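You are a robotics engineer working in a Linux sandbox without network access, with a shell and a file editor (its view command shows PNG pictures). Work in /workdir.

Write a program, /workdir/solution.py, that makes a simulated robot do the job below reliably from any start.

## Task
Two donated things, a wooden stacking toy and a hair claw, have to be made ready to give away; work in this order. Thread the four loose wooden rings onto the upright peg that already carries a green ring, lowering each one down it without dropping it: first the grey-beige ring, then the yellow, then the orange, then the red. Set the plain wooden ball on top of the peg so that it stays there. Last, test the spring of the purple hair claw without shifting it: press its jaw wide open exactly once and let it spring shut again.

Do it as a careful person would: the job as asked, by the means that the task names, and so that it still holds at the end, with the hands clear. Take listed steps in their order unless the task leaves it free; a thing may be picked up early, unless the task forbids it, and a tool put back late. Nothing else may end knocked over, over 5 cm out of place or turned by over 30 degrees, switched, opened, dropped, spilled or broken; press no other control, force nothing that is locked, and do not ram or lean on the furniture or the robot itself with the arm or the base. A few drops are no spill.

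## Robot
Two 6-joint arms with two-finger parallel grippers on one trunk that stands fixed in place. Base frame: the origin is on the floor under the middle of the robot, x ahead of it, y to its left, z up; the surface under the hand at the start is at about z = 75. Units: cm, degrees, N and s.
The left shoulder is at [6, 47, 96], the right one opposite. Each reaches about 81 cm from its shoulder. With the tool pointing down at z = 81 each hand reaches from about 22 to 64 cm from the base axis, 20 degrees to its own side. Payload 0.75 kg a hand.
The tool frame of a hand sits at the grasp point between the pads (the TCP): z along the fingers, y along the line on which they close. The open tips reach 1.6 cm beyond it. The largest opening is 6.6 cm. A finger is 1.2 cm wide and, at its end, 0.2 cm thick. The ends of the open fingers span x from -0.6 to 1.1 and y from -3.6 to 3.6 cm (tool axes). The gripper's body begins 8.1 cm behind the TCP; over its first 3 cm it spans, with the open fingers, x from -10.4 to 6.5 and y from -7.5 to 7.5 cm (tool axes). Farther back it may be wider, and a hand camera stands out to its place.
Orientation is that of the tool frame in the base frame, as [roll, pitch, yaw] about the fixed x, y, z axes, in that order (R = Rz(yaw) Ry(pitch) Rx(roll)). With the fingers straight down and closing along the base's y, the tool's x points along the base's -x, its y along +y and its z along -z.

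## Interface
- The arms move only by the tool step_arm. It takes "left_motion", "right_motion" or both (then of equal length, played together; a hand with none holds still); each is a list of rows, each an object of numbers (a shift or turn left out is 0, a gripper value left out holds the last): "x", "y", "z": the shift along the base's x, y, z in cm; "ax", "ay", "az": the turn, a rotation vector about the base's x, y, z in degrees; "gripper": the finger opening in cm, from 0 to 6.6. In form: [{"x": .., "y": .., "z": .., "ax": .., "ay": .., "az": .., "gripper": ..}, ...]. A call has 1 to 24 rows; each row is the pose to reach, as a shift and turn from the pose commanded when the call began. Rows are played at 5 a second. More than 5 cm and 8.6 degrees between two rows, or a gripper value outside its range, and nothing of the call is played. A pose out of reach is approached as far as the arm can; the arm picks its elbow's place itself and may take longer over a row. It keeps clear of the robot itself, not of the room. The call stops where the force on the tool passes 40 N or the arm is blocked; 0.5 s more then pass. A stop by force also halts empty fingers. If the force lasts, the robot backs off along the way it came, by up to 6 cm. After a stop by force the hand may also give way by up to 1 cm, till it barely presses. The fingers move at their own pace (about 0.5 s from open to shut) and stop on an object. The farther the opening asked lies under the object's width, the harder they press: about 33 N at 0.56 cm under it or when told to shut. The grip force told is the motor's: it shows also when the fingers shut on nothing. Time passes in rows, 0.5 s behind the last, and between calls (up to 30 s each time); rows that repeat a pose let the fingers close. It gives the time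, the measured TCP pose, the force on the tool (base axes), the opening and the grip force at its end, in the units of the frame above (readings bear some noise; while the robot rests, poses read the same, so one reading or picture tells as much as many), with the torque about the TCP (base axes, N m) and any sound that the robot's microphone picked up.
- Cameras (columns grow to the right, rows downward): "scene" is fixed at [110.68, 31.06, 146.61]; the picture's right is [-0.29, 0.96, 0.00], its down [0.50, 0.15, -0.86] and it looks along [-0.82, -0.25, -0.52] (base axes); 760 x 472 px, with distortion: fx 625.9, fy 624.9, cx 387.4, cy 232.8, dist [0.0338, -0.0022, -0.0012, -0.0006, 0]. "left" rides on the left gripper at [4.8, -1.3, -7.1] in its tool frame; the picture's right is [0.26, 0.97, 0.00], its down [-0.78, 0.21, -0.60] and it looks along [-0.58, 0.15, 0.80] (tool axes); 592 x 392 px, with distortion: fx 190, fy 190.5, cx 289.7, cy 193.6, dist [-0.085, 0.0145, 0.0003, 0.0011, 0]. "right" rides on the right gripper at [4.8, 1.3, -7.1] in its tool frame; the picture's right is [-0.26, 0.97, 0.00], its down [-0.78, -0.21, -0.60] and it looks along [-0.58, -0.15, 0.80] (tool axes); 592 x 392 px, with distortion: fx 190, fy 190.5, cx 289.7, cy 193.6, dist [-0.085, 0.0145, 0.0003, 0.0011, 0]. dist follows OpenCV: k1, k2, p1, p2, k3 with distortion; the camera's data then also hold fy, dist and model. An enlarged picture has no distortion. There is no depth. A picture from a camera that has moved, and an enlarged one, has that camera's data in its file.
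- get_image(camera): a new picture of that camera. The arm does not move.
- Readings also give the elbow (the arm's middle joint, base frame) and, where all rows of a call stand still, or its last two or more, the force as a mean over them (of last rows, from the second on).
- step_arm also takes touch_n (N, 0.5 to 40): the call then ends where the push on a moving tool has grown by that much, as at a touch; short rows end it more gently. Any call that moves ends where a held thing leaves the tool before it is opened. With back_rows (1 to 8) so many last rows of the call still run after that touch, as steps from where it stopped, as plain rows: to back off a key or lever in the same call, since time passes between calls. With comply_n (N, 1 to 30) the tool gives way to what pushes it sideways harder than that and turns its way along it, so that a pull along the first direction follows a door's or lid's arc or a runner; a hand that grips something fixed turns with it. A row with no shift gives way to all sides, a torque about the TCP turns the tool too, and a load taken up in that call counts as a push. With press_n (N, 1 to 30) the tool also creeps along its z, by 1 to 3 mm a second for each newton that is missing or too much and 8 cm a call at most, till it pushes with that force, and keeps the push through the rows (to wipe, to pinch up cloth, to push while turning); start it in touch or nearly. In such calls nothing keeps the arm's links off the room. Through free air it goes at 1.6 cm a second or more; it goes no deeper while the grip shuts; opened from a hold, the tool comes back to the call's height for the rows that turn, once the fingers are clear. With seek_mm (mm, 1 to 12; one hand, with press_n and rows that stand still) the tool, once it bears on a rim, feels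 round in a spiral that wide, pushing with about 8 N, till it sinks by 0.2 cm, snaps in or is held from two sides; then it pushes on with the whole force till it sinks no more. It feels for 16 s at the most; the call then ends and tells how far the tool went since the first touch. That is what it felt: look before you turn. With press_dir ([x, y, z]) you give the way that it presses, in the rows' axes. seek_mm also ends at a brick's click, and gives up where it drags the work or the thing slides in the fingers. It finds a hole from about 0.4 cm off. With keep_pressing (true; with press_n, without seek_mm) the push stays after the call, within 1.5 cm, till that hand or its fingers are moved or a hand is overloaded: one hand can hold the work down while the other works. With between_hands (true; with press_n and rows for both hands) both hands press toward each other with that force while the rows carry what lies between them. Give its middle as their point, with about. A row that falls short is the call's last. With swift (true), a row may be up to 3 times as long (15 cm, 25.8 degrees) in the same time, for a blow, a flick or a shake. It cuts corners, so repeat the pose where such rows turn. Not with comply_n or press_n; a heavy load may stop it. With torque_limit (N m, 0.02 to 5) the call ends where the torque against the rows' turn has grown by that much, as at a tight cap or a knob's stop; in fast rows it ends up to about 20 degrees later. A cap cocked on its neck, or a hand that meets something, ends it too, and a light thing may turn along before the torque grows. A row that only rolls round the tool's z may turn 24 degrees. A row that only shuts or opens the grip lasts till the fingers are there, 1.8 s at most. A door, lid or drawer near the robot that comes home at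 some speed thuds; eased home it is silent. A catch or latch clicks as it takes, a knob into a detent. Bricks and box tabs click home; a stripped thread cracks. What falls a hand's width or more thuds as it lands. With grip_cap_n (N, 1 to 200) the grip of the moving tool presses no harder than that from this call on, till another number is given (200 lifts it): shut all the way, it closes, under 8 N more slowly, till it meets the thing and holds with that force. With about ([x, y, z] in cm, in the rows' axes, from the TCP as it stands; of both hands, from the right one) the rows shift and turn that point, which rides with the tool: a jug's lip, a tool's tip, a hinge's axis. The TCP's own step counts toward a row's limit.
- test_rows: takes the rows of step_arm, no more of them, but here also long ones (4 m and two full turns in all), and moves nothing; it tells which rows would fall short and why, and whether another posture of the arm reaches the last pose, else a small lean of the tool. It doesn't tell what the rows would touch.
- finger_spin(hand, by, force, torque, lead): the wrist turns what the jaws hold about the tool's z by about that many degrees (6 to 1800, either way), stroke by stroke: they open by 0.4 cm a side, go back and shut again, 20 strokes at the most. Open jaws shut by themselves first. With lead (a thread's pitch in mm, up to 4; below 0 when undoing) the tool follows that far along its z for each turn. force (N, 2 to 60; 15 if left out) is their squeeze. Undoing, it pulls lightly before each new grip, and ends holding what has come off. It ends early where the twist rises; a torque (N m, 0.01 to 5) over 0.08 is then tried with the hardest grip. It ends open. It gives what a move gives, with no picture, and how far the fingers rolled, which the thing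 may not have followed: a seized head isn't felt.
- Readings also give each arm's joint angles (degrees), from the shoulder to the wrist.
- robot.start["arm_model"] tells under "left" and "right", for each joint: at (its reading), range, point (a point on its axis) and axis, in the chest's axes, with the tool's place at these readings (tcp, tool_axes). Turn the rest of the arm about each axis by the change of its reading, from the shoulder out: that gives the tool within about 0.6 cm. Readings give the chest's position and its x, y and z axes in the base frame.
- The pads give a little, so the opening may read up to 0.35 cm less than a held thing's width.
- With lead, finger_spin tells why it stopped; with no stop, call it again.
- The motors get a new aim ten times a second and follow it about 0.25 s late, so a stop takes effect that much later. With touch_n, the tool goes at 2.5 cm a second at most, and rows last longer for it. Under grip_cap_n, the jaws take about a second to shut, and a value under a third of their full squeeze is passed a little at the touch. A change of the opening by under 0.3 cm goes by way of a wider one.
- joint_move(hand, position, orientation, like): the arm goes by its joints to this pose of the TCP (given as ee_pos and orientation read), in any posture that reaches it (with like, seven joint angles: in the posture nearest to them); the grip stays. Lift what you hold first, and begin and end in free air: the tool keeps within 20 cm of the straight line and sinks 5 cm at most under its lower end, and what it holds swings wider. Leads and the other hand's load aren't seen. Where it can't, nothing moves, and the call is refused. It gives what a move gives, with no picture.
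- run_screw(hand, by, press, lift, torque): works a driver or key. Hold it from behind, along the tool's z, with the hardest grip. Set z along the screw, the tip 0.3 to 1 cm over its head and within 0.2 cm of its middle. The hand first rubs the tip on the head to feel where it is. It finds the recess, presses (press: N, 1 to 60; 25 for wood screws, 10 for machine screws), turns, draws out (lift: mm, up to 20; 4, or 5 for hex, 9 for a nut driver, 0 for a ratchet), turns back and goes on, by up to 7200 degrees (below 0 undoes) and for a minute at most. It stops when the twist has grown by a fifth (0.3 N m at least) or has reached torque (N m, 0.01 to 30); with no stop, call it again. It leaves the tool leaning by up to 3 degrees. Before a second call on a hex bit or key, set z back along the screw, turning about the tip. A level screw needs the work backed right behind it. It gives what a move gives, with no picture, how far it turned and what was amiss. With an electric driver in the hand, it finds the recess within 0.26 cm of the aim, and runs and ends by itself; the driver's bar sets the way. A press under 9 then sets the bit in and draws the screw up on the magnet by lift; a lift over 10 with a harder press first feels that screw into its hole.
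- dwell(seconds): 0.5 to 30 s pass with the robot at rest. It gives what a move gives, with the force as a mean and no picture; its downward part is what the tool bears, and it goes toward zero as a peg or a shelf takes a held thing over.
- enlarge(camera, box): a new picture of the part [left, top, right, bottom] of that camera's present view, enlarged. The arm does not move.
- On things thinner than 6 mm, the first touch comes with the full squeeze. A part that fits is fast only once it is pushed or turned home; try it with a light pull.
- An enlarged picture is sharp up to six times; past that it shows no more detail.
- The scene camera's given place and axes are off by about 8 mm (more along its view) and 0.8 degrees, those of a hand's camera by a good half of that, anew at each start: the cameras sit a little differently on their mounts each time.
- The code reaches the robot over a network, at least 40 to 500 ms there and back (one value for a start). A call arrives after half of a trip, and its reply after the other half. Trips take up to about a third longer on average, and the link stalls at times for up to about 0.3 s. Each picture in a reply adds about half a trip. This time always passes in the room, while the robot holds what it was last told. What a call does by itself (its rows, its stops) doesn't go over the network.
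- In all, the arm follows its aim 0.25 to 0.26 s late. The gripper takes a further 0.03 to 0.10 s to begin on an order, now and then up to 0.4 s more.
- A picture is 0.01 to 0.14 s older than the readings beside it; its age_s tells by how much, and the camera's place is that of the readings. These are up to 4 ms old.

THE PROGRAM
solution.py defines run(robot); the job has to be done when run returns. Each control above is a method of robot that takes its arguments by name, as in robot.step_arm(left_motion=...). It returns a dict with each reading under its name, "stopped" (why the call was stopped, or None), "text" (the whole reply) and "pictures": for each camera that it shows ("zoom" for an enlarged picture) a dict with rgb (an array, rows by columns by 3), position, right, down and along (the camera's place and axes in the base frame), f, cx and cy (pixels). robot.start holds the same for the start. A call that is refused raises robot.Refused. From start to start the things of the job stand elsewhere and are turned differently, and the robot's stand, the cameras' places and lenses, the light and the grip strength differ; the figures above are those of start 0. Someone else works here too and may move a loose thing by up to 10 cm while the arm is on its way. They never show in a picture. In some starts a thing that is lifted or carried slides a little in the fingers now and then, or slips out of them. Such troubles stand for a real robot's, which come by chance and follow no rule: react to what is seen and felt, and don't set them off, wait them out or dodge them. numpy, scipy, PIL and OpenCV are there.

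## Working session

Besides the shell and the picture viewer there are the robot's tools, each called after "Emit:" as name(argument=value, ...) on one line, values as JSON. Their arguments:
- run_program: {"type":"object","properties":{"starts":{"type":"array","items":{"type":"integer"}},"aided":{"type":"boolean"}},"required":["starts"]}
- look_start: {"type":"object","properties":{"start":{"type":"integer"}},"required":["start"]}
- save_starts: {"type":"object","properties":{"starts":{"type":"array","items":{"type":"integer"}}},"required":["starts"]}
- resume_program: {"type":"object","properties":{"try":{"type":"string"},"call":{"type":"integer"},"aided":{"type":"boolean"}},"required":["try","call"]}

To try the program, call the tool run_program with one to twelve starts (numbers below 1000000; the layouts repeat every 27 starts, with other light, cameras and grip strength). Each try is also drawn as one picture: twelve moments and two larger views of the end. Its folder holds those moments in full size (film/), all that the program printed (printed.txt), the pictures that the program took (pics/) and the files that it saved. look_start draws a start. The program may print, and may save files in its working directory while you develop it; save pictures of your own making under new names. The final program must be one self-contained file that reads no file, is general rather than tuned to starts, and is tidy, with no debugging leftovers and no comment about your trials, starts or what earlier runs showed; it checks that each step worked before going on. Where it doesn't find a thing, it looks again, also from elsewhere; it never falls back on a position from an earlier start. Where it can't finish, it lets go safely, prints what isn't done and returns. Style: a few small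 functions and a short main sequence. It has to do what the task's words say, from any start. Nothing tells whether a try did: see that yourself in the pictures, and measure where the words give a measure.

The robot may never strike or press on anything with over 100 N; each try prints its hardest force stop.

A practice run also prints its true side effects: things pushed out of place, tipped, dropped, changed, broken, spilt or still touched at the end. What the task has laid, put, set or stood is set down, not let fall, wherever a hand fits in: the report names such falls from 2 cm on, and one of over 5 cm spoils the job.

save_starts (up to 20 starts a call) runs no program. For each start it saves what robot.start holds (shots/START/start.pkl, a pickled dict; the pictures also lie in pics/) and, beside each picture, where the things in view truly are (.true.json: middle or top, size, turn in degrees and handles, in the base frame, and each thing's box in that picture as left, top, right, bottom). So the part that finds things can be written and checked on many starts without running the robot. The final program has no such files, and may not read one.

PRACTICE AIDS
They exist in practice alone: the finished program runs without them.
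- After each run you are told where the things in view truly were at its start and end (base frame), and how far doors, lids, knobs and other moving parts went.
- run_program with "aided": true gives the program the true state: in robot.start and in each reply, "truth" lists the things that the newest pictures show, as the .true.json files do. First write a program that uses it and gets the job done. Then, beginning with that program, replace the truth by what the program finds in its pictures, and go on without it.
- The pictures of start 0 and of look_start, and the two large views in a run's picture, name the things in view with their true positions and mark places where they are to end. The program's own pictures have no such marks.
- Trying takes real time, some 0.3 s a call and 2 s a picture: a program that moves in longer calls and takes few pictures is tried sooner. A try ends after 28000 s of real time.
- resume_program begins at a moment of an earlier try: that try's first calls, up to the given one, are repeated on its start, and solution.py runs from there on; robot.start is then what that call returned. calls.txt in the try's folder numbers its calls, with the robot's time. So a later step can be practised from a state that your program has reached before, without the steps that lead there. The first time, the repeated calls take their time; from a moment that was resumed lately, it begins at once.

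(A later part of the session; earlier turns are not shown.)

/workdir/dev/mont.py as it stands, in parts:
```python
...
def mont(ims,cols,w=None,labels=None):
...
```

View /workdir/view/b.png

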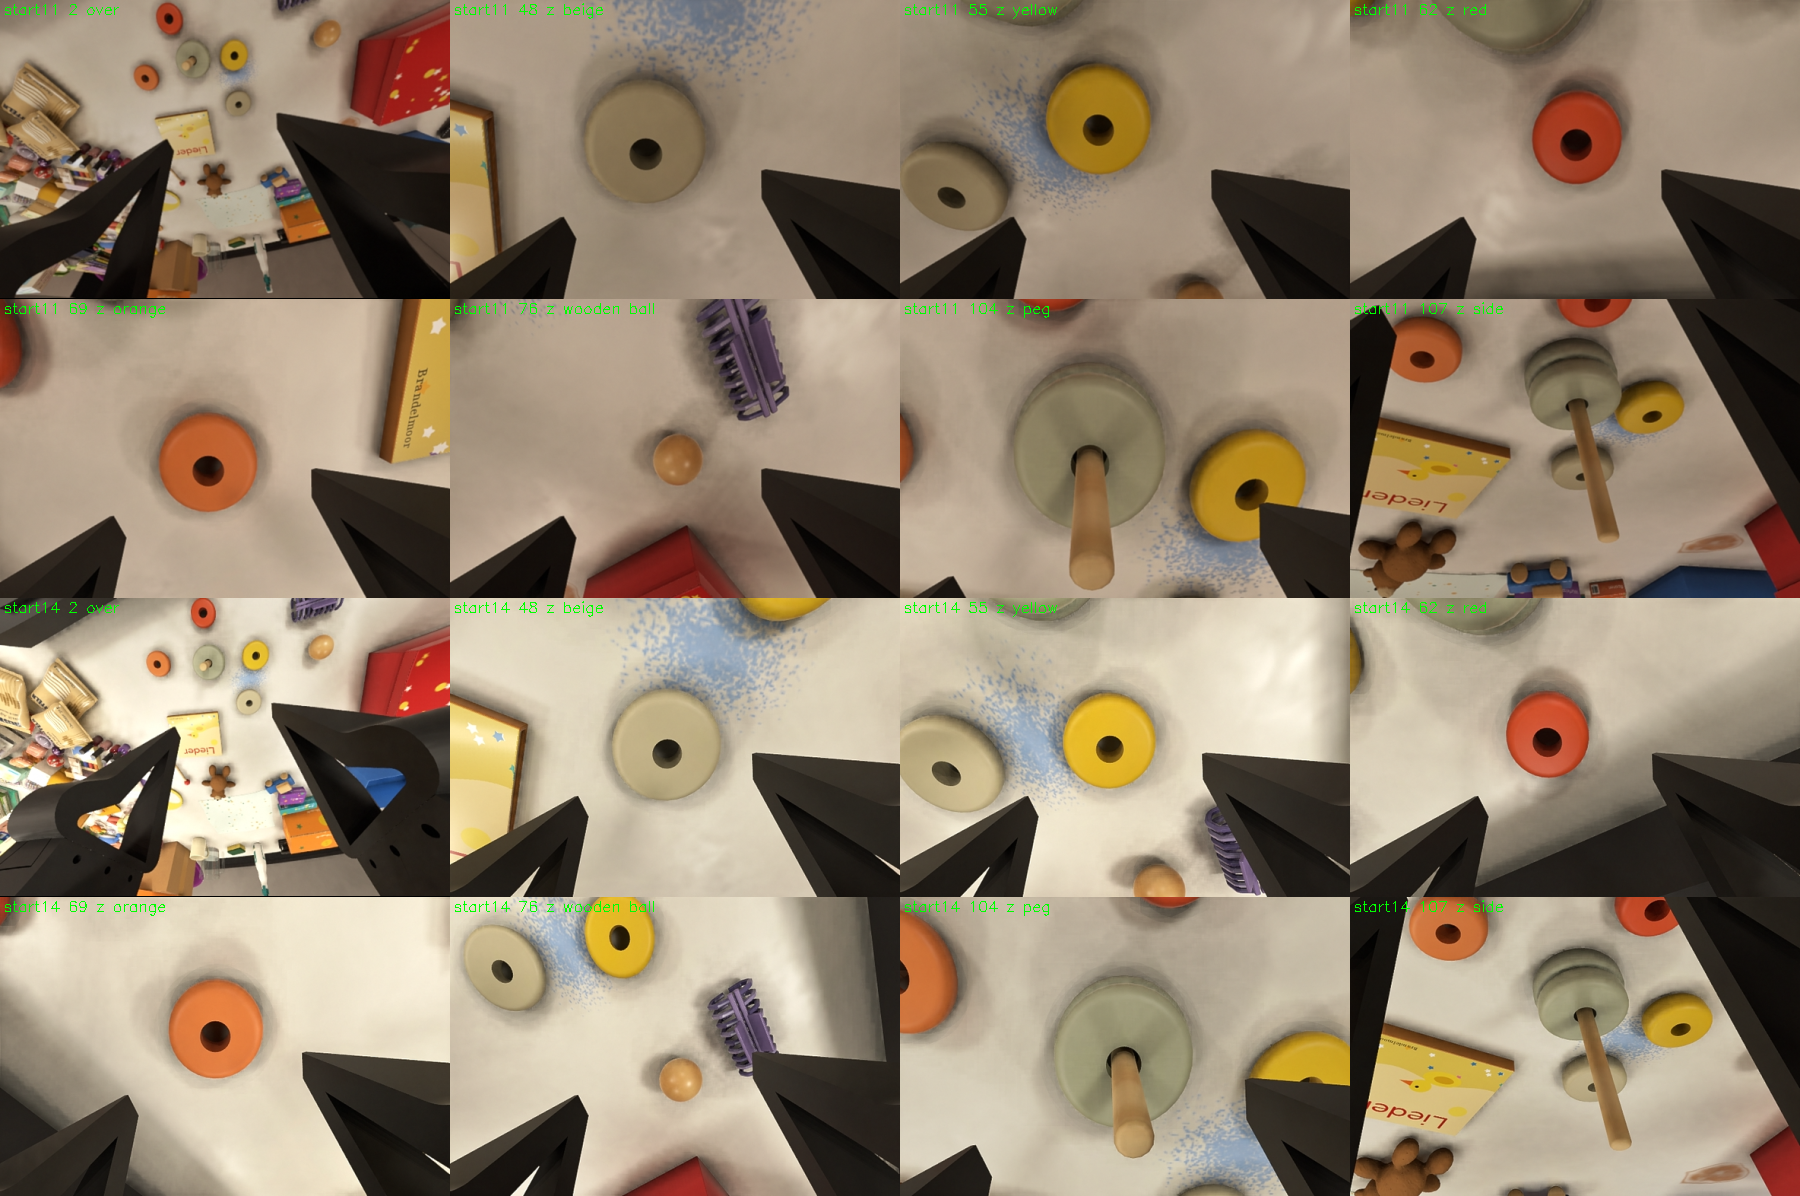

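```bash
cd /workdir; cat > dev/kin.py <<'E'
import numpy as np,pickle,sys
from scipy.spatial.transform import Rotation as Rot
np.set_printoptions(precision=2,suppress=True,linewidth=200)
IDX=[0,1,3,4,5,6]
class Kin:
    def __init__(s,st,h='right'):
        m=st['arm_model'][h]; o=np.array(st['chest position'])
        s.q0=np.radians(m['at'])[IDX]; s.pt=np.array(m['point'])[IDX]+o; ax=np.array(m['axis'])[IDX]; s.ax=ax/np.linalg.norm(ax,axis=1)[:,None]
        s.tcp=np.array(m['tcp'])+o; s.R0=Rot.from_matrix(np.array(m['tool_axes']).T).as_matrix()
    def fk(s,q):
        R=np.eye(3);t=np.zeros(3);A=[];P=[]
        for a,p,d in zip(s.ax,s.pt,q-s.q0):
            A.append(R@a);P.append(R@p+t)
            r=Rot.from_rotvec(a*d).as_matrix(); t=t+R@(p-r@p); R=R@r
        p=R@s.tcp+t;A=np.array(A)
        return p,R@s.R0,np.vstack([np.cross(A,p-np.array(P)).T,A.T])
    def ik(s,p,R,q):
        for _ in range(30):
            a,B,J=s.fk(q); e=np.r_[p-a,Rot.from_matrix(R@B.T).as_rotvec()]
            q=q+np.clip(np.linalg.lstsq(J,e,rcond=None)[0],-.2,.2)
            if abs(e).max()<1e-6:break
        return q
if __name__=='__main__':
    L=pickle.load(open(sys.argv[1]+'/log.pkl','rb')); K=Kin(L[0])
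    pc=np.array(L[0]['right_ee_pos']);Rc=Rot.from_euler('xyz',L[0]['right_orientation'],degrees=True).as_matrix(); qp=K.q0
    for i,d in enumerate(L[:int(sys.argv[2])]):
        if 'cmd' not in d: continue
        pc=pc+d['cmd'][:3];Rc=Rot.from_rotvec(d['cmd'][3:],degrees=True).as_matrix()@Rc
        q=np.radians(d['right_joint angles'])[IDX]; p,R,J=K.fk(q); qc=K.ik(pc,Rc,q)
        J[:3]/=100; tau=J.T@np.r_[d['right_wrist_force'],d['right_torque']]
        f=lambda v,n=1:' '.join(f'{x:5.{n}f}' for x in v)
        print(i,f(d['right_ee_pos']),'|fk',f'{np.linalg.norm(p-d["right_ee_pos"]):.2f}','|dq',f(np.degrees(q-qp),0),'|c-q',f(np.degrees(qc-q),2),'|tau',f(-tau),d['stopped'] or ''); qp=q
        if d['stopped'] or 'short' in d['text']: print(d['text'][:300].split('time:')[0], d['text'].split(']]')[-1])
E
python3 dev/kin.py runs/005_start14 76
```

```text
1  37.6 -20.4 104.8 |fk 0.02 |dq    40    23    -1    -0   -22    40 |c-q -0.14  0.72 -1.42  0.33  0.15  0.11 |tau  -0.2  -1.5  -4.7  -0.2  -3.1   0.0 
3  37.6 -20.3 104.8 |fk 0.03 |dq     0     0    -0    -0     0     0 |c-q -0.24  0.52 -1.22  0.43  0.15  0.01 |tau   0.5  -0.8  -4.0   0.2  -2.9   0.0 
5  37.7 -20.3 104.8 |fk 0.05 |dq     0     0    -0    -0    -0     0 |c-q -0.24  0.52 -1.12  0.63  0.25  0.01 |tau   0.6  -0.7  -3.6   0.2  -2.7  -0.0 
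7  37.7 -20.2 104.8 |fk 0.04 |dq     0     0     0     0     0     0 |c-q -0.34  0.52 -1.12  0.53  0.25  0.01 |tau   0.4  -0.4  -1.8   0.2  -1.4   0.0 
9  37.7 -20.2 104.8 |fk 0.05 |dq     0     0    -0     0    -0     0 |c-q -0.34  0.52 -1.02  0.53  0.35 -0.29 |tau  -0.0  -0.3  -2.2   0.1  -1.8   0.0 
11  37.7 -20.1 104.8 |fk 0.07 |dq     0     0     0     0     0     0 |c-q -0.34  0.42 -1.02  0.33  0.35 -0.29 |tau  -0.5  -0.1  -2.3  -0.2  -2.0   0.0 
12  39.5 -20.1 104.7 |fk 0.05 |dq    -2     3    -4     0     1    -2 |c-q -0.44  0.96 -1.84  0.33  0.82 -0.49 |tau   0.0  -1.4  -5.0   0.1  -2.9  -0.1 
17  39.6 -20.1 104.7 |fk 0.03 |dq    -0     0    -0     0     0     0 |c-q -0.10  0.16 -0.81  0.33  0.50 -0.25 |tau   0.3   1.9   3.0   0.2   1.4   0.0 
22  39.4 -19.9 104.7 |fk 0.06 |dq     0     0     0     0     0     0 |c-q -0.09  0.56 -1.49  0.33  0.68 -0.14 |tau   0.2  -1.1  -4.6   0.1  -2.8   0.0 
27  39.5 -19.8 104.7 |fk 0.02 |dq     0     0    -0     0    -0     0 |c-q -0.19  0.43 -0.58  0.33  0.19 -0.14 |tau   0.0   1.8   2.1   0.1   0.4   0.0 
32  39.5 -19.8 102.7 |fk 0.03 |dq     0     0     4     0    -4     0 |c-q -0.19  0.31 -0.52  0.23  0.06 -0.14 |tau   0.6   1.4   2.2   0.3   0.7   0.1 
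37  39.6 -21.4 101.5 |fk 0.05 |dq    -2    -1     3    -0    -1    -2 |c-q -0.60 -1.49 -0.17  0.43 -0.00 -0.55 |tau  -0.0   0.9   5.1  -0.1   3.1  -0.1 
42  39.5 -21.7  97.2 |fk 0.06 |dq    -0    -0     9     0   -10    -0 |c-q -0.40  0.17 -0.11  0.43 -0.12 -0.46 |tau  -0.1   2.2   2.4  -0.1   0.5  -0.0 
43  39.5 -21.7  96.2 |fk 0.05 |dq    -0     0     2     1    -2   -50 |c-q -0.15  0.62 -0.39 -0.16  0.31 -0.39 |tau  -0.3   2.0   1.3  -0.1  -0.3   0.0 
44  45.2 -16.6  95.4 |fk 0.06 |dq     1    16   -23    -0     8    20 |c-q -0.05  0.75 -1.99  0.07  1.19  0.23 |tau   0.1  -1.7  -5.0   0.1  -3.3   0.0 
46  45.4 -16.2  83.9 |fk 0.03 |dq     0     7    11     0   -18     1 |c-q -0.15  0.79 -1.22 -0.07  0.77 -0.09 |tau   0.2   1.9   1.2   0.1  -0.1   0.0 
49  45.3 -16.4  93.5 |fk 0.04 |dq     0    -4   -11    -0    18     0 |c-q -0.15 -1.47 -2.03  0.12  1.14 -0.05 |tau   0.2  -3.1  -1.6   0.0   0.4   0.0 
50  45.4 -16.2  96.0 |fk 0.05 |dq    -0    -2    -1     1     1   -20 |c-q -0.26 -1.78 -1.51  0.09  0.89 -0.49 |tau  -0.4  -3.7  -2.1  -0.0   0.3  -0.0 
51  36.0 -13.2  96.9 |fk 0.04 |dq    10   -11    16     0    -5   -21 |c-q  0.57 -1.45 -0.57 -0.43  0.09  0.22 |tau   0.4   0.3   4.9   0.2   3.3  -0.0 
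53  35.3 -12.8  85.1 |fk 0.07 |dq     1     6    14    -1   -22     1 |c-q  0.38  0.83 -1.04 -0.86  0.65  0.76 |tau   0.5   2.8   2.3   0.1   0.3  -0.0 
56  35.2 -12.8  94.1 |fk 0.06 |dq     0    -5   -10     0    17     0 |c-q  0.18 -1.40 -1.49 -0.79  0.93  0.29 |tau   0.1  -3.0  -1.7  -0.1   0.4  -0.0 
57  35.3 -12.8  96.1 |fk 0.04 |dq     1    -0    -4    -2     5    32 |c-q -0.02 -1.41 -1.19 -0.01  0.57  0.14 |tau   0.4  -3.0  -2.2   0.1   0.0   0.0 
58  25.4 -21.0  97.1 |fk 0.04 |dq     2   -22    28     4    -4  -116 |c-q  0.33 -1.47  0.49 -0.56 -0.73 -0.21 |tau   0.5   0.1   4.0   0.3   3.0   0.0 
60  24.9 -21.3  84.5 |fk 0.03 |dq     2    10    16    -2   -29     1 |c-q  0.19  0.51  0.23 -1.09 -1.30  0.77 |tau   0.0   1.8   1.6  -0.0   0.0  -0.0 
63  24.8 -21.5  94.5 |fk 0.07 |dq     0   -10   -10    -0    22     0 |c-q  0.19 -1.57 -0.57 -0.78 -0.23  0.39 |tau   0.2  -2.2  -1.9  -0.0   0.3  -0.0 
64  24.9 -21.4  96.8 |fk 0.03 |dq     1    -0    -4    -2     6   120 |c-q -0.23  0.11 -0.76  0.02  0.38  0.34 |tau  -0.0  -1.5  -3.6  -0.0  -1.1   0.0 
65  30.6 -33.9  95.9 |fk 0.04 |dq   -26    -7     9     1    -2   131 |c-q -0.82 -1.31  0.47  0.69 -1.21 -0.32 |tau  -0.4   0.1   4.0  -0.1   2.2   0.1 
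67  30.6 -34.2  84.1 |fk 0.05 |dq    -1    11    14     1   -29    -1 |c-q -0.54  0.34  0.23  0.98 -1.33 -0.97 |tau  -0.2   1.4   1.6   0.0   0.1   0.1 
70  30.3 -34.3  94.9 |fk 0.06 |dq     0   -13   -11     0    25     0 |c-q -0.64 -1.20 -0.53  0.54 -0.64 -0.52 |tau   0.2  -1.7  -1.5   0.2   0.4   0.0 
71  30.5 -34.4  96.8 |fk 0.03 |dq    -1     0    -4     0     6  -158 |c-q  0.22  0.70 -0.80 -0.30  0.08  0.03 |tau   0.0  -0.7  -4.0   0.1  -1.7   0.0 
72  36.5  -6.3  95.8 |fk 0.04 |dq    26    43   -58    -0    12     1 |c-q  3.33 24.11 -45.84 -0.70 20.19 -3.37 |tau  -0.1  -2.4  -5.9  -0.0  -3.8   0.0 
 
74  36.5  -6.2  95.7 |fk 0.05 |dq     0     0    -0     0     0     0 |c-q  5.95 45.84 -45.84 -0.04 29.35 -5.26 |tau   0.2  -1.7  -5.2   0.0  -3.7   0.0 
 
```

```bash
cd /workdir; cat > dev/fr.py <<'E'
import sys; sys.path.insert(0,'dev')
from kin import *
from scipy.optimize import least_squares
def load(run,n):
    L=pickle.load(open(run+'/log.pkl','rb')); K=Kin(L[0]); S=[]
    pc=np.array(L[0]['right_ee_pos']);R0=Rc=Rot.from_euler('xyz',L[0]['right_orientation'],degrees=True).as_matrix()
    for i,d in enumerate(L[:n]):
        if 'cmd' not in d: continue
        pc=pc+d['cmd'][:3];Rc=Rot.from_rotvec(d['cmd'][3:],degrees=True).as_matrix()@Rc
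        q=np.radians(d['right_joint angles'])[IDX]; qc=K.ik(pc,Rc,q); J=K.fk((q+qc)/2)[2]
        dq=np.degrees(np.linalg.solve(J,np.r_[d['cmd'][:3],np.radians(d['cmd'][3:])]))
        S.append((q,qc,np.linalg.inv(J),dq,Rc@R0.T))
    return L,S
for run,n in [('runs/005_start14',72),('runs/005_start11',72),('runs/004_start2',32)]:
    L,S=load(run,n)
    def res(x,full=False):
        out=[]
        for q,qc,Ji,dq,dR in S:
            e=np.degrees(qc-q+Ji@np.r_[x[:3],dR@np.radians(x[3:6])])
            m=x[6:12]*np.sign(dq); m[1]+=x[12]*np.sin(q[1]+.2)+x[13]*np.sin(q[1]+q[2]); m[2]+=x[14]*np.sin(q[1]+q[2])
            out.append(np.where(abs(dq)>2.5,e-m,np.nan if full else 0))
        return np.array(out) if full else np.r_[np.ravel(out),.01*x]
    x=least_squares(res,np.zeros(15)).x
    print(run,L[0]['right_ee_pos'],L[0]['right_orientation'],'\n',x[:6],x[6:12],x[12:],np.sqrt(np.nanmean(res(x,True)**2,0)))
    if n==72: print([l for l in L[72]['text'].split('\n') if not l.startswith(('left_','right_','chest','time'))],[k for k in L[72] if not k.startswith(('left_','right_'))])
E
python3 dev/fr.py
```

```text
runs/005_start14 [32.78, -46.98, 118.35] [-179.8, -0.5, -179.9] 
 [-0.3  -0.06  0.27  0.02 -0.61  0.12] [0.35 1.   0.47 0.12 0.28 0.3 ] [-0.9  -0.86 -0.1 ] [0.15 0.2  0.22 0.14 0.18 0.19]
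['right hand out of reach, approached as far as the arm can: row 10 (row 10: the arm would meet the other arm; short by 1.0 cm and 1.0 degrees)', "right joints allow a turn about the tool's z of: [190.0, -150.0]"] ['stopped', 'text', 'time', 'right hand out of reach, approached as far as the arm can', "right joints allow a turn about the tool's z of", 'chest position', 'chest axes', 'truth', 'tag', 'pictures', 'cmd']
runs/005_start11 [35.89, -44.79, 112.84] [-180.0, -0.4, -180.0] 
 [-0.1  -0.03  0.5   0.19 -0.87 -0.1 ] [0.22 1.08 0.43 0.09 0.25 0.41] [-0.88 -0.92 -0.26] [0.1  0.2  0.17 0.12 0.17 0.12]
['right hand out of reach, approached as far as the arm can: row 11 (row 11: the arm is stretched; short by 1.3 cm and 1.0 degrees)', "right joints allow a turn about the tool's z of: [200.0, -150.0]"] ['stopped', 'text', 'time', 'right hand out of reach, approached as far as the arm can', "right joints allow a turn about the tool's z of", 'chest position', 'chest axes', 'truth', 'tag', 'pictures', 'cmd']
runs/004_start2 [41.42, -35.11, 109.07] [-179.7, -0.5, -180.0] 
 [ 0.07  0.06  0.55  0.39 -0.98  0.1 ] [0.19 0.82 0.7  0.24 0.33 0.43] [ 0.73 -1.21 -0.82] [0.03 0.27 0.15 0.   0.3  0.06]
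```

```bash
cd /workdir; cat > dev/vis.py <<'E'
import numpy as np, cv2, pickle,sys
from scipy.spatial.transform import Rotation as Rot
from scipy.optimize import least_squares
np.set_printoptions(precision=2,suppress=True,linewidth=200)
def rv(v): return Rot.from_rotvec(v).as_matrix()
class Cam:
    def __init__(s,p):
        s.rgb=p['rgb']; s.pos=np.array(p['position'],float); s.R=Rot.from_matrix(np.array([p['right'],p['down'],p['along']]).T).as_matrix()
        s.f=np.array([p['f'],p.get('fy',p['f'])]); s.c=np.array([p['cx'],p['cy']]); s.dist=np.array(p.get('dist',np.zeros(5)),float)
        s.lab=cv2.cvtColor(cv2.GaussianBlur(s.rgb.astype(np.float32)/255,(0,0),.6),cv2.COLOR_RGB2Lab)
    def proj(s,X,pos=None,R=None):
        P=(np.atleast_2d(X)-(s.pos if pos is None else pos))@(s.R if R is None else R); x=P[:,0]/P[:,2];y=P[:,1]/P[:,2]
        k1,k2,p1,p2,_=s.dist; r=x*x+y*y; g=1+k1*r+k2*r*r
        return np.c_[x*g+2*p1*x*y+p2*(r+2*x*x),y*g+p1*(r+2*y*y)+2*p2*x*y]*s.f+s.c
def solid(a,b,z0,z1,rho,rz=None):
    rz=rho if rz is None else rz
    t=np.linspace(0,2*np.pi,96,endpoint=False); ph=np.linspace(0,np.pi/2,14 if rho>1 else 8) if rho>0 else np.zeros(1)
    ins=np.r_[rho*(1-np.cos(ph)),rho*(1-np.cos(ph))]; z=np.r_[z1-rz+rz*np.sin(ph),z0+rz-rz*np.sin(ph)]
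    return np.stack([np.outer(a-ins,np.cos(t)),np.outer(b-ins,np.sin(t)),np.outer(z,np.ones(96))],-1).reshape(-1,3)
def outline(uv,step=3):
    h=cv2.convexHull(uv.astype(np.float32),returnPoints=False)[:,0]; h=np.r_[h,h[0]]
    d=np.diff(uv[h],axis=0); l=np.hypot(*d.T)+1e-9; c=np.r_[0,np.cumsum(l)]
    n=int(np.clip(c[-1]/step,16,200)); s=(np.arange(n)+.5)*c[-1]/n; k=np.searchsorted(c,s)-1
    return h[k],h[k+1],((s-c[k])/l[k])[:,None],np.c_[d[k,1],-d[k,0]]/l[k,None]
def edges(cam,uv,n,W,hole=False):
    s=np.arange(-W-3,W+3.01,.5); tg=np.c_[-n[:,1],n[:,0]]; pr=0
    for o in(-1,0,1):
        q=(uv[:,None]+s[None,:,None]*n[:,None]+o*tg[:,None]).astype(np.float32)
        pr=pr+cv2.remap(cam.lab,q[...,0],q[...,1],cv2.INTER_LINEAR,borderValue=(np.nan,)*3)/3
    g=np.linalg.norm((pr[:,4:]-pr[:,:-4])*[1,1.5,1.5],axis=2); s2=s[2:-2]
    g=np.nan_to_num(g); sc=g*(abs(s2)<=W)*np.exp(-.5*(s2/W)**2)
    sc[:,1:-1]*=(g[:,1:-1]>=g[:,2:])&(g[:,1:-1]>=g[:,:-2])
    k=np.clip(sc.argmax(1),1,len(s2)-2); i=np.arange(len(k)); a,b,c=g[i,k-1],g[i,k],g[i,k+1]
    d=s2[k]+.5*np.clip(.5*(a-c)/(a-2*b+c-1e-9),-1,1)
    ok=(sc[i,k]>1.5)&np.isfinite(pr).all((1,2))
    if not hole: ok&=pr[...,0].min(1)>18
    return uv+d[:,None]*n,ok
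def fit(cams,model,x0,sig,Ws=(12,8,5,3,2,2),draw=None):
    """model(x,k)->(pos,R,[(pts,is_hole)])"""
    x=np.array(x0,float)
    for W in Ws:
        M=[]
        for k,cam in enumerate(cams):
            pos,R,parts=model(x,k);m=[]
            for P,hole in parts:
                if ((P-pos)@R)[:,2].min()<2 or abs(cam.proj(P.mean(0),pos,R)-300).max()>700: m.append(None); continue
                i,j,t,n=outline(cam.proj(P,pos,R)); uv=cam.proj(P[i]*(1-t)+P[j]*t,pos,R)
                e,ok=edges(cam,uv,n,min(W,max(2,np.ptp(uv,axis=0).min()*.4)),hole); m.append((i[ok],j[ok],t[ok],n[ok],e[ok]))
            M.append(m)
        def res(x):
            o=[]
            for k,cam in enumerate(cams):
                pos,R,parts=model(x,k)
                for (P,_),m in zip(parts,M[k]):
                    if m is None or not len(m[0]): continue
                    i,j,t,n,e=m; o.append(((cam.proj(P[i]*(1-t)+P[j]*t,pos,R)-e)*n).sum(1))
            return np.r_[np.concatenate(o),(x-x0)/sig*.3]
        r=least_squares(res,x,loss='cauchy',f_scale=W/6,max_nfev=12); x=r.x
    if draw is not None:
        for k,cam in enumerate(cams):
            im=cam.rgb[...,::-1].copy(); pos,R,parts=model(x,k)
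            for (P,_),m in zip(parts,M[k]):
                if m is None or not len(m[0]): continue
                i,j,t,n,e=m
                for a,b in zip(cam.proj(P[i]*(1-t)+P[j]*t,pos,R),e): cv2.circle(im,tuple(int(round(v)) for v in a),0 if np.hypot(*(a-b))<.7 else 1,(0,255,0) if np.hypot(*(a-b))<.7 else (255,0,0),-1)
            draw.append(im)
    return x,np.median(abs(r.fun))*1.5
def things(r):
    out={}
    for t in r['truth']:
        n=t['name']
        if n=='stacking ring':
            sz=max(t['size']); n=min({'green':6.8,'beige':6.4,'yellow':5.8,'orange':5.4,'red':4.9}.items(),key=lambda kv:abs(kv[1]-sz))[0]
        out[n]=t
    return out
def hand(d):
    st=d.get('state',d); return np.array(st['right_ee_pos']),Rot.from_euler('xyz',st['right_orientation'],degrees=True).as_matrix()
E
cat > dev/geo1.py <<'E'
import sys; sys.path.insert(0,'dev')
from vis import *; from mont import mont; import json
R='runs/003_start14/pics/'
def ld(i):
    p=json.load(open(R+f'{i:03d}_zoom.json')); p['rgb']=cv2.imread(R+f'{i:03d}_zoom.png')[...,::-1]; return Cam(p)
dr=[]
def init(cam,c,uv):
    d=cam.R@np.r_[(np.array(uv)*760/640-cam.c)/cam.f,1]; return cam.pos+d/np.linalg.norm(d)*np.linalg.norm(c-cam.pos)
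for i,c,yaw,a,b,uv in [(1,[45.4,-16.4,76.8],-32,3.2,3.05,(355,176)),(3,[35.6,-12.9,76.8],119,2.9,2.75,(346,174)),(4,[30.6,-34.1,76.8],-162,2.7,2.55,(332,179)),(5,[25.2,-21.2,76.8],105,2.45,2.35,(339,174))]:
    cam=ld(i); c=init(cam,np.array(c),uv)
    def model(x,k):
        Q=rv([0,0,np.radians(x[2])]); o=c+cam.R[:,:2]@x[:2]
        return cam.pos,cam.R,[(solid(x[3],x[4],-1.8,0,x[5],x[6])@Q.T+o,0),(solid(x[7],x[8],0,0,0)@Q.T+o+[x[9],x[10],0],1)]
    print(yaw,*fit([cam],model,[0,0,yaw,a,b,.6,.6,.85,.85,0,0],np.array([1,1,30,1,1,1,1,1,1,1,1]),draw=dr))
cam=ld(6); c=init(cam,np.array([37.6,.6,77.2]),(353,193))
print('ball',*fit([cam],lambda x,k:(cam.pos,cam.R,[(solid(x[2],x[2],-x[2],x[2],x[2])+c+cam.R[:,:2]@x[:2],0)]),[0,0,2.3],1,draw=dr))
cam=ld(2); c=init(cam,np.array([34,-23,87.6]),(348,47))
print('peg',*fit([cam],lambda x,k:(cam.pos,cam.R,[(solid(x[2],x[2],-9,0,x[3],x[5])@rv(cam.R[:,2]*x[4]).T+c+cam.R[:,:2]@x[:2],0)]),[0,0,.6,.2,0,.2],1,draw=dr))
L=pickle.load(open('runs/005_start14/log.pkl','rb')); T=things(L[0])
for i,n,uv in [(48,'beige',(217,156)),(55,'yellow',(210,151)),(62,'red',(197,144)),(69,'orange',(215,139))]:
    cam=Cam(L[i]['pictures']['zoom']); t=T[n]; c=init(cam,np.array(t['centre'])+[0,0,.9],np.array(uv)*592/450*640/760)
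    def model(x,k):
        Q=rv([x[9],x[10],0])@rv([0,0,np.radians(x[2])]); o=c+cam.R@[x[0],x[1],x[11]]
        return cam.pos,cam.R,[(solid(x[3],x[4],-1.8,0,x[5],x[5])@Q.T+o,0),(solid(x[7],x[8],0,0,0)@Q.T+o,1)]
    print(t['yaw'],*fit([cam],model,[0,0,t['yaw'],t['size'][0]/2,t['size'][1]/2,.6,.6,.85,.85,0,0,0],np.array([1,1,30,.001,1,.1,1,1,1,.1,.1,2]),draw=dr))
cv2.imwrite('view/a.png',mont(dr,4,450))
E
python3 dev/geo1.py
```

```text
-32 [ -0.03   0.02 -32.51   3.24   3.24   0.6    0.54   0.86   0.86  -0.01   0.01] 0.21511592857765374Traceback (most recent call last):
  File "/workdir/dev/geo1.py", line 14, in <module>
    print(yaw,*fit([cam],model,[0,0,yaw,a,b,.6,.6,.85,.85,0,0],np.array([1,1,30,1,1,1,1,1,1,1,1]),draw=dr))
               ~~~^^^^^^^^^^^^^^^^^^^^^^^^^^^^^^^^^^^^^^^^^^^^^^^^^^^^^^^^^^^^^^^^^^^^^^^^^^^^^^^^^^^^^^^^
  File "/workdir/dev/vis.py", line 58, in fit
    r=least_squares(res,x,loss='cauchy',f_scale=W/6,max_nfev=12); x=r.x
    return func(*args, **kwargs)
    result = trf(vector_fun.fun, vector_fun.jac, x0, f0, J0, lb, ub, ftol, xtol,
                 gtol, max_nfev, x_scale, loss_function, tr_solver,
                 tr_options.copy(), verbose, callback=callback_wrapped)
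    return trf_no_bounds(
        fun, jac, x0, f0, J0, ftol, xtol, gtol, max_nfev, x_scale,
        loss_function, tr_solver, tr_options, verbose, callback=callback)
    f_new = fun(x_new)
    self._update_fun()
    ~~~~~~~~~~~~~~~~^^
    self.f = self.fun_wrapped(xp_copy(self.x))
             ~~~~~~~~~~~~~~~~^^^^^^^^^^^^^^^^^
    return np.atleast_1d(self.fun(x))
                         ~~~~~~~~^^^
    return self.f(x, *self.args, **self.kwargs)
           ~~~~~~^^^^^^^^^^^^^^^^^^^^^^^^^^^^^^
  File "/workdir/dev/vis.py", line 56, in res
    i,j,t,n,e=m; o.append(((cam.proj(P[i]*(1-t)+P[j]*t,pos,R)-e)*n).sum(1))
                                     ~^^^
IndexError: index 842 is out of bounds for axis 0 with size 192
```

```bash
cd /workdir; sed -i 's/ph=np.linspace(0,np.pi\/2,14 if rho>1 else 8) if rho>0 else np.zeros(1)/ph=np.linspace(0,np.pi\/2,20 if rho>1.8 else 8) if rho!=0 else np.zeros(1)/' dev/vis.py; python3 dev/geo1.py 2>&1 | tail -12
```

```text
-32 [ -0.03   0.02 -32.51   3.24   3.24   0.6    0.54   0.86   0.86  -0.01   0.01] 0.21511592857765374
119 [ -0.02   0.03 120.17   2.93   2.93   0.53   0.58   0.85   0.86  -0.02   0.03] 0.09100378572594936
-162 [  -0.      0.02 -160.42    2.73    2.74    0.5     0.6     0.86    0.86   -0.03    0.02] 0.10861235521378756
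105 [ -0.     0.01 105.31   2.47   2.47   0.5    0.6    0.85   0.85  -0.03   0.02] 0.08127787173705799
ball [-0.04 -0.02  2.36] 0.24621380700313591
peg [ 0.01 -0.14  0.6   0.57 -0.    0.34] 0.08815168481384889
-32.0 [ -0.    -0.1  -31.6    3.2    3.2    0.62   0.6    0.84   0.84  -0.01  -0.06   0.34] 0.1015731905691995
119.0 [ -0.03  -0.11 118.65   2.9    2.89   0.62   0.6    0.84   0.84  -0.    -0.05   0.4 ] 0.10545200416962305
105.0 [ -0.02  -0.07 103.36   2.45   2.45   0.57   0.6    0.85   0.85  -0.01  -0.05   0.31] 0.08335443948134724
-162.0 [  -0.      0.02 -159.75    2.7     2.7     0.68    0.6     0.84    0.84   -0.03   -0.04    0.06] 0.07342001270191564
```

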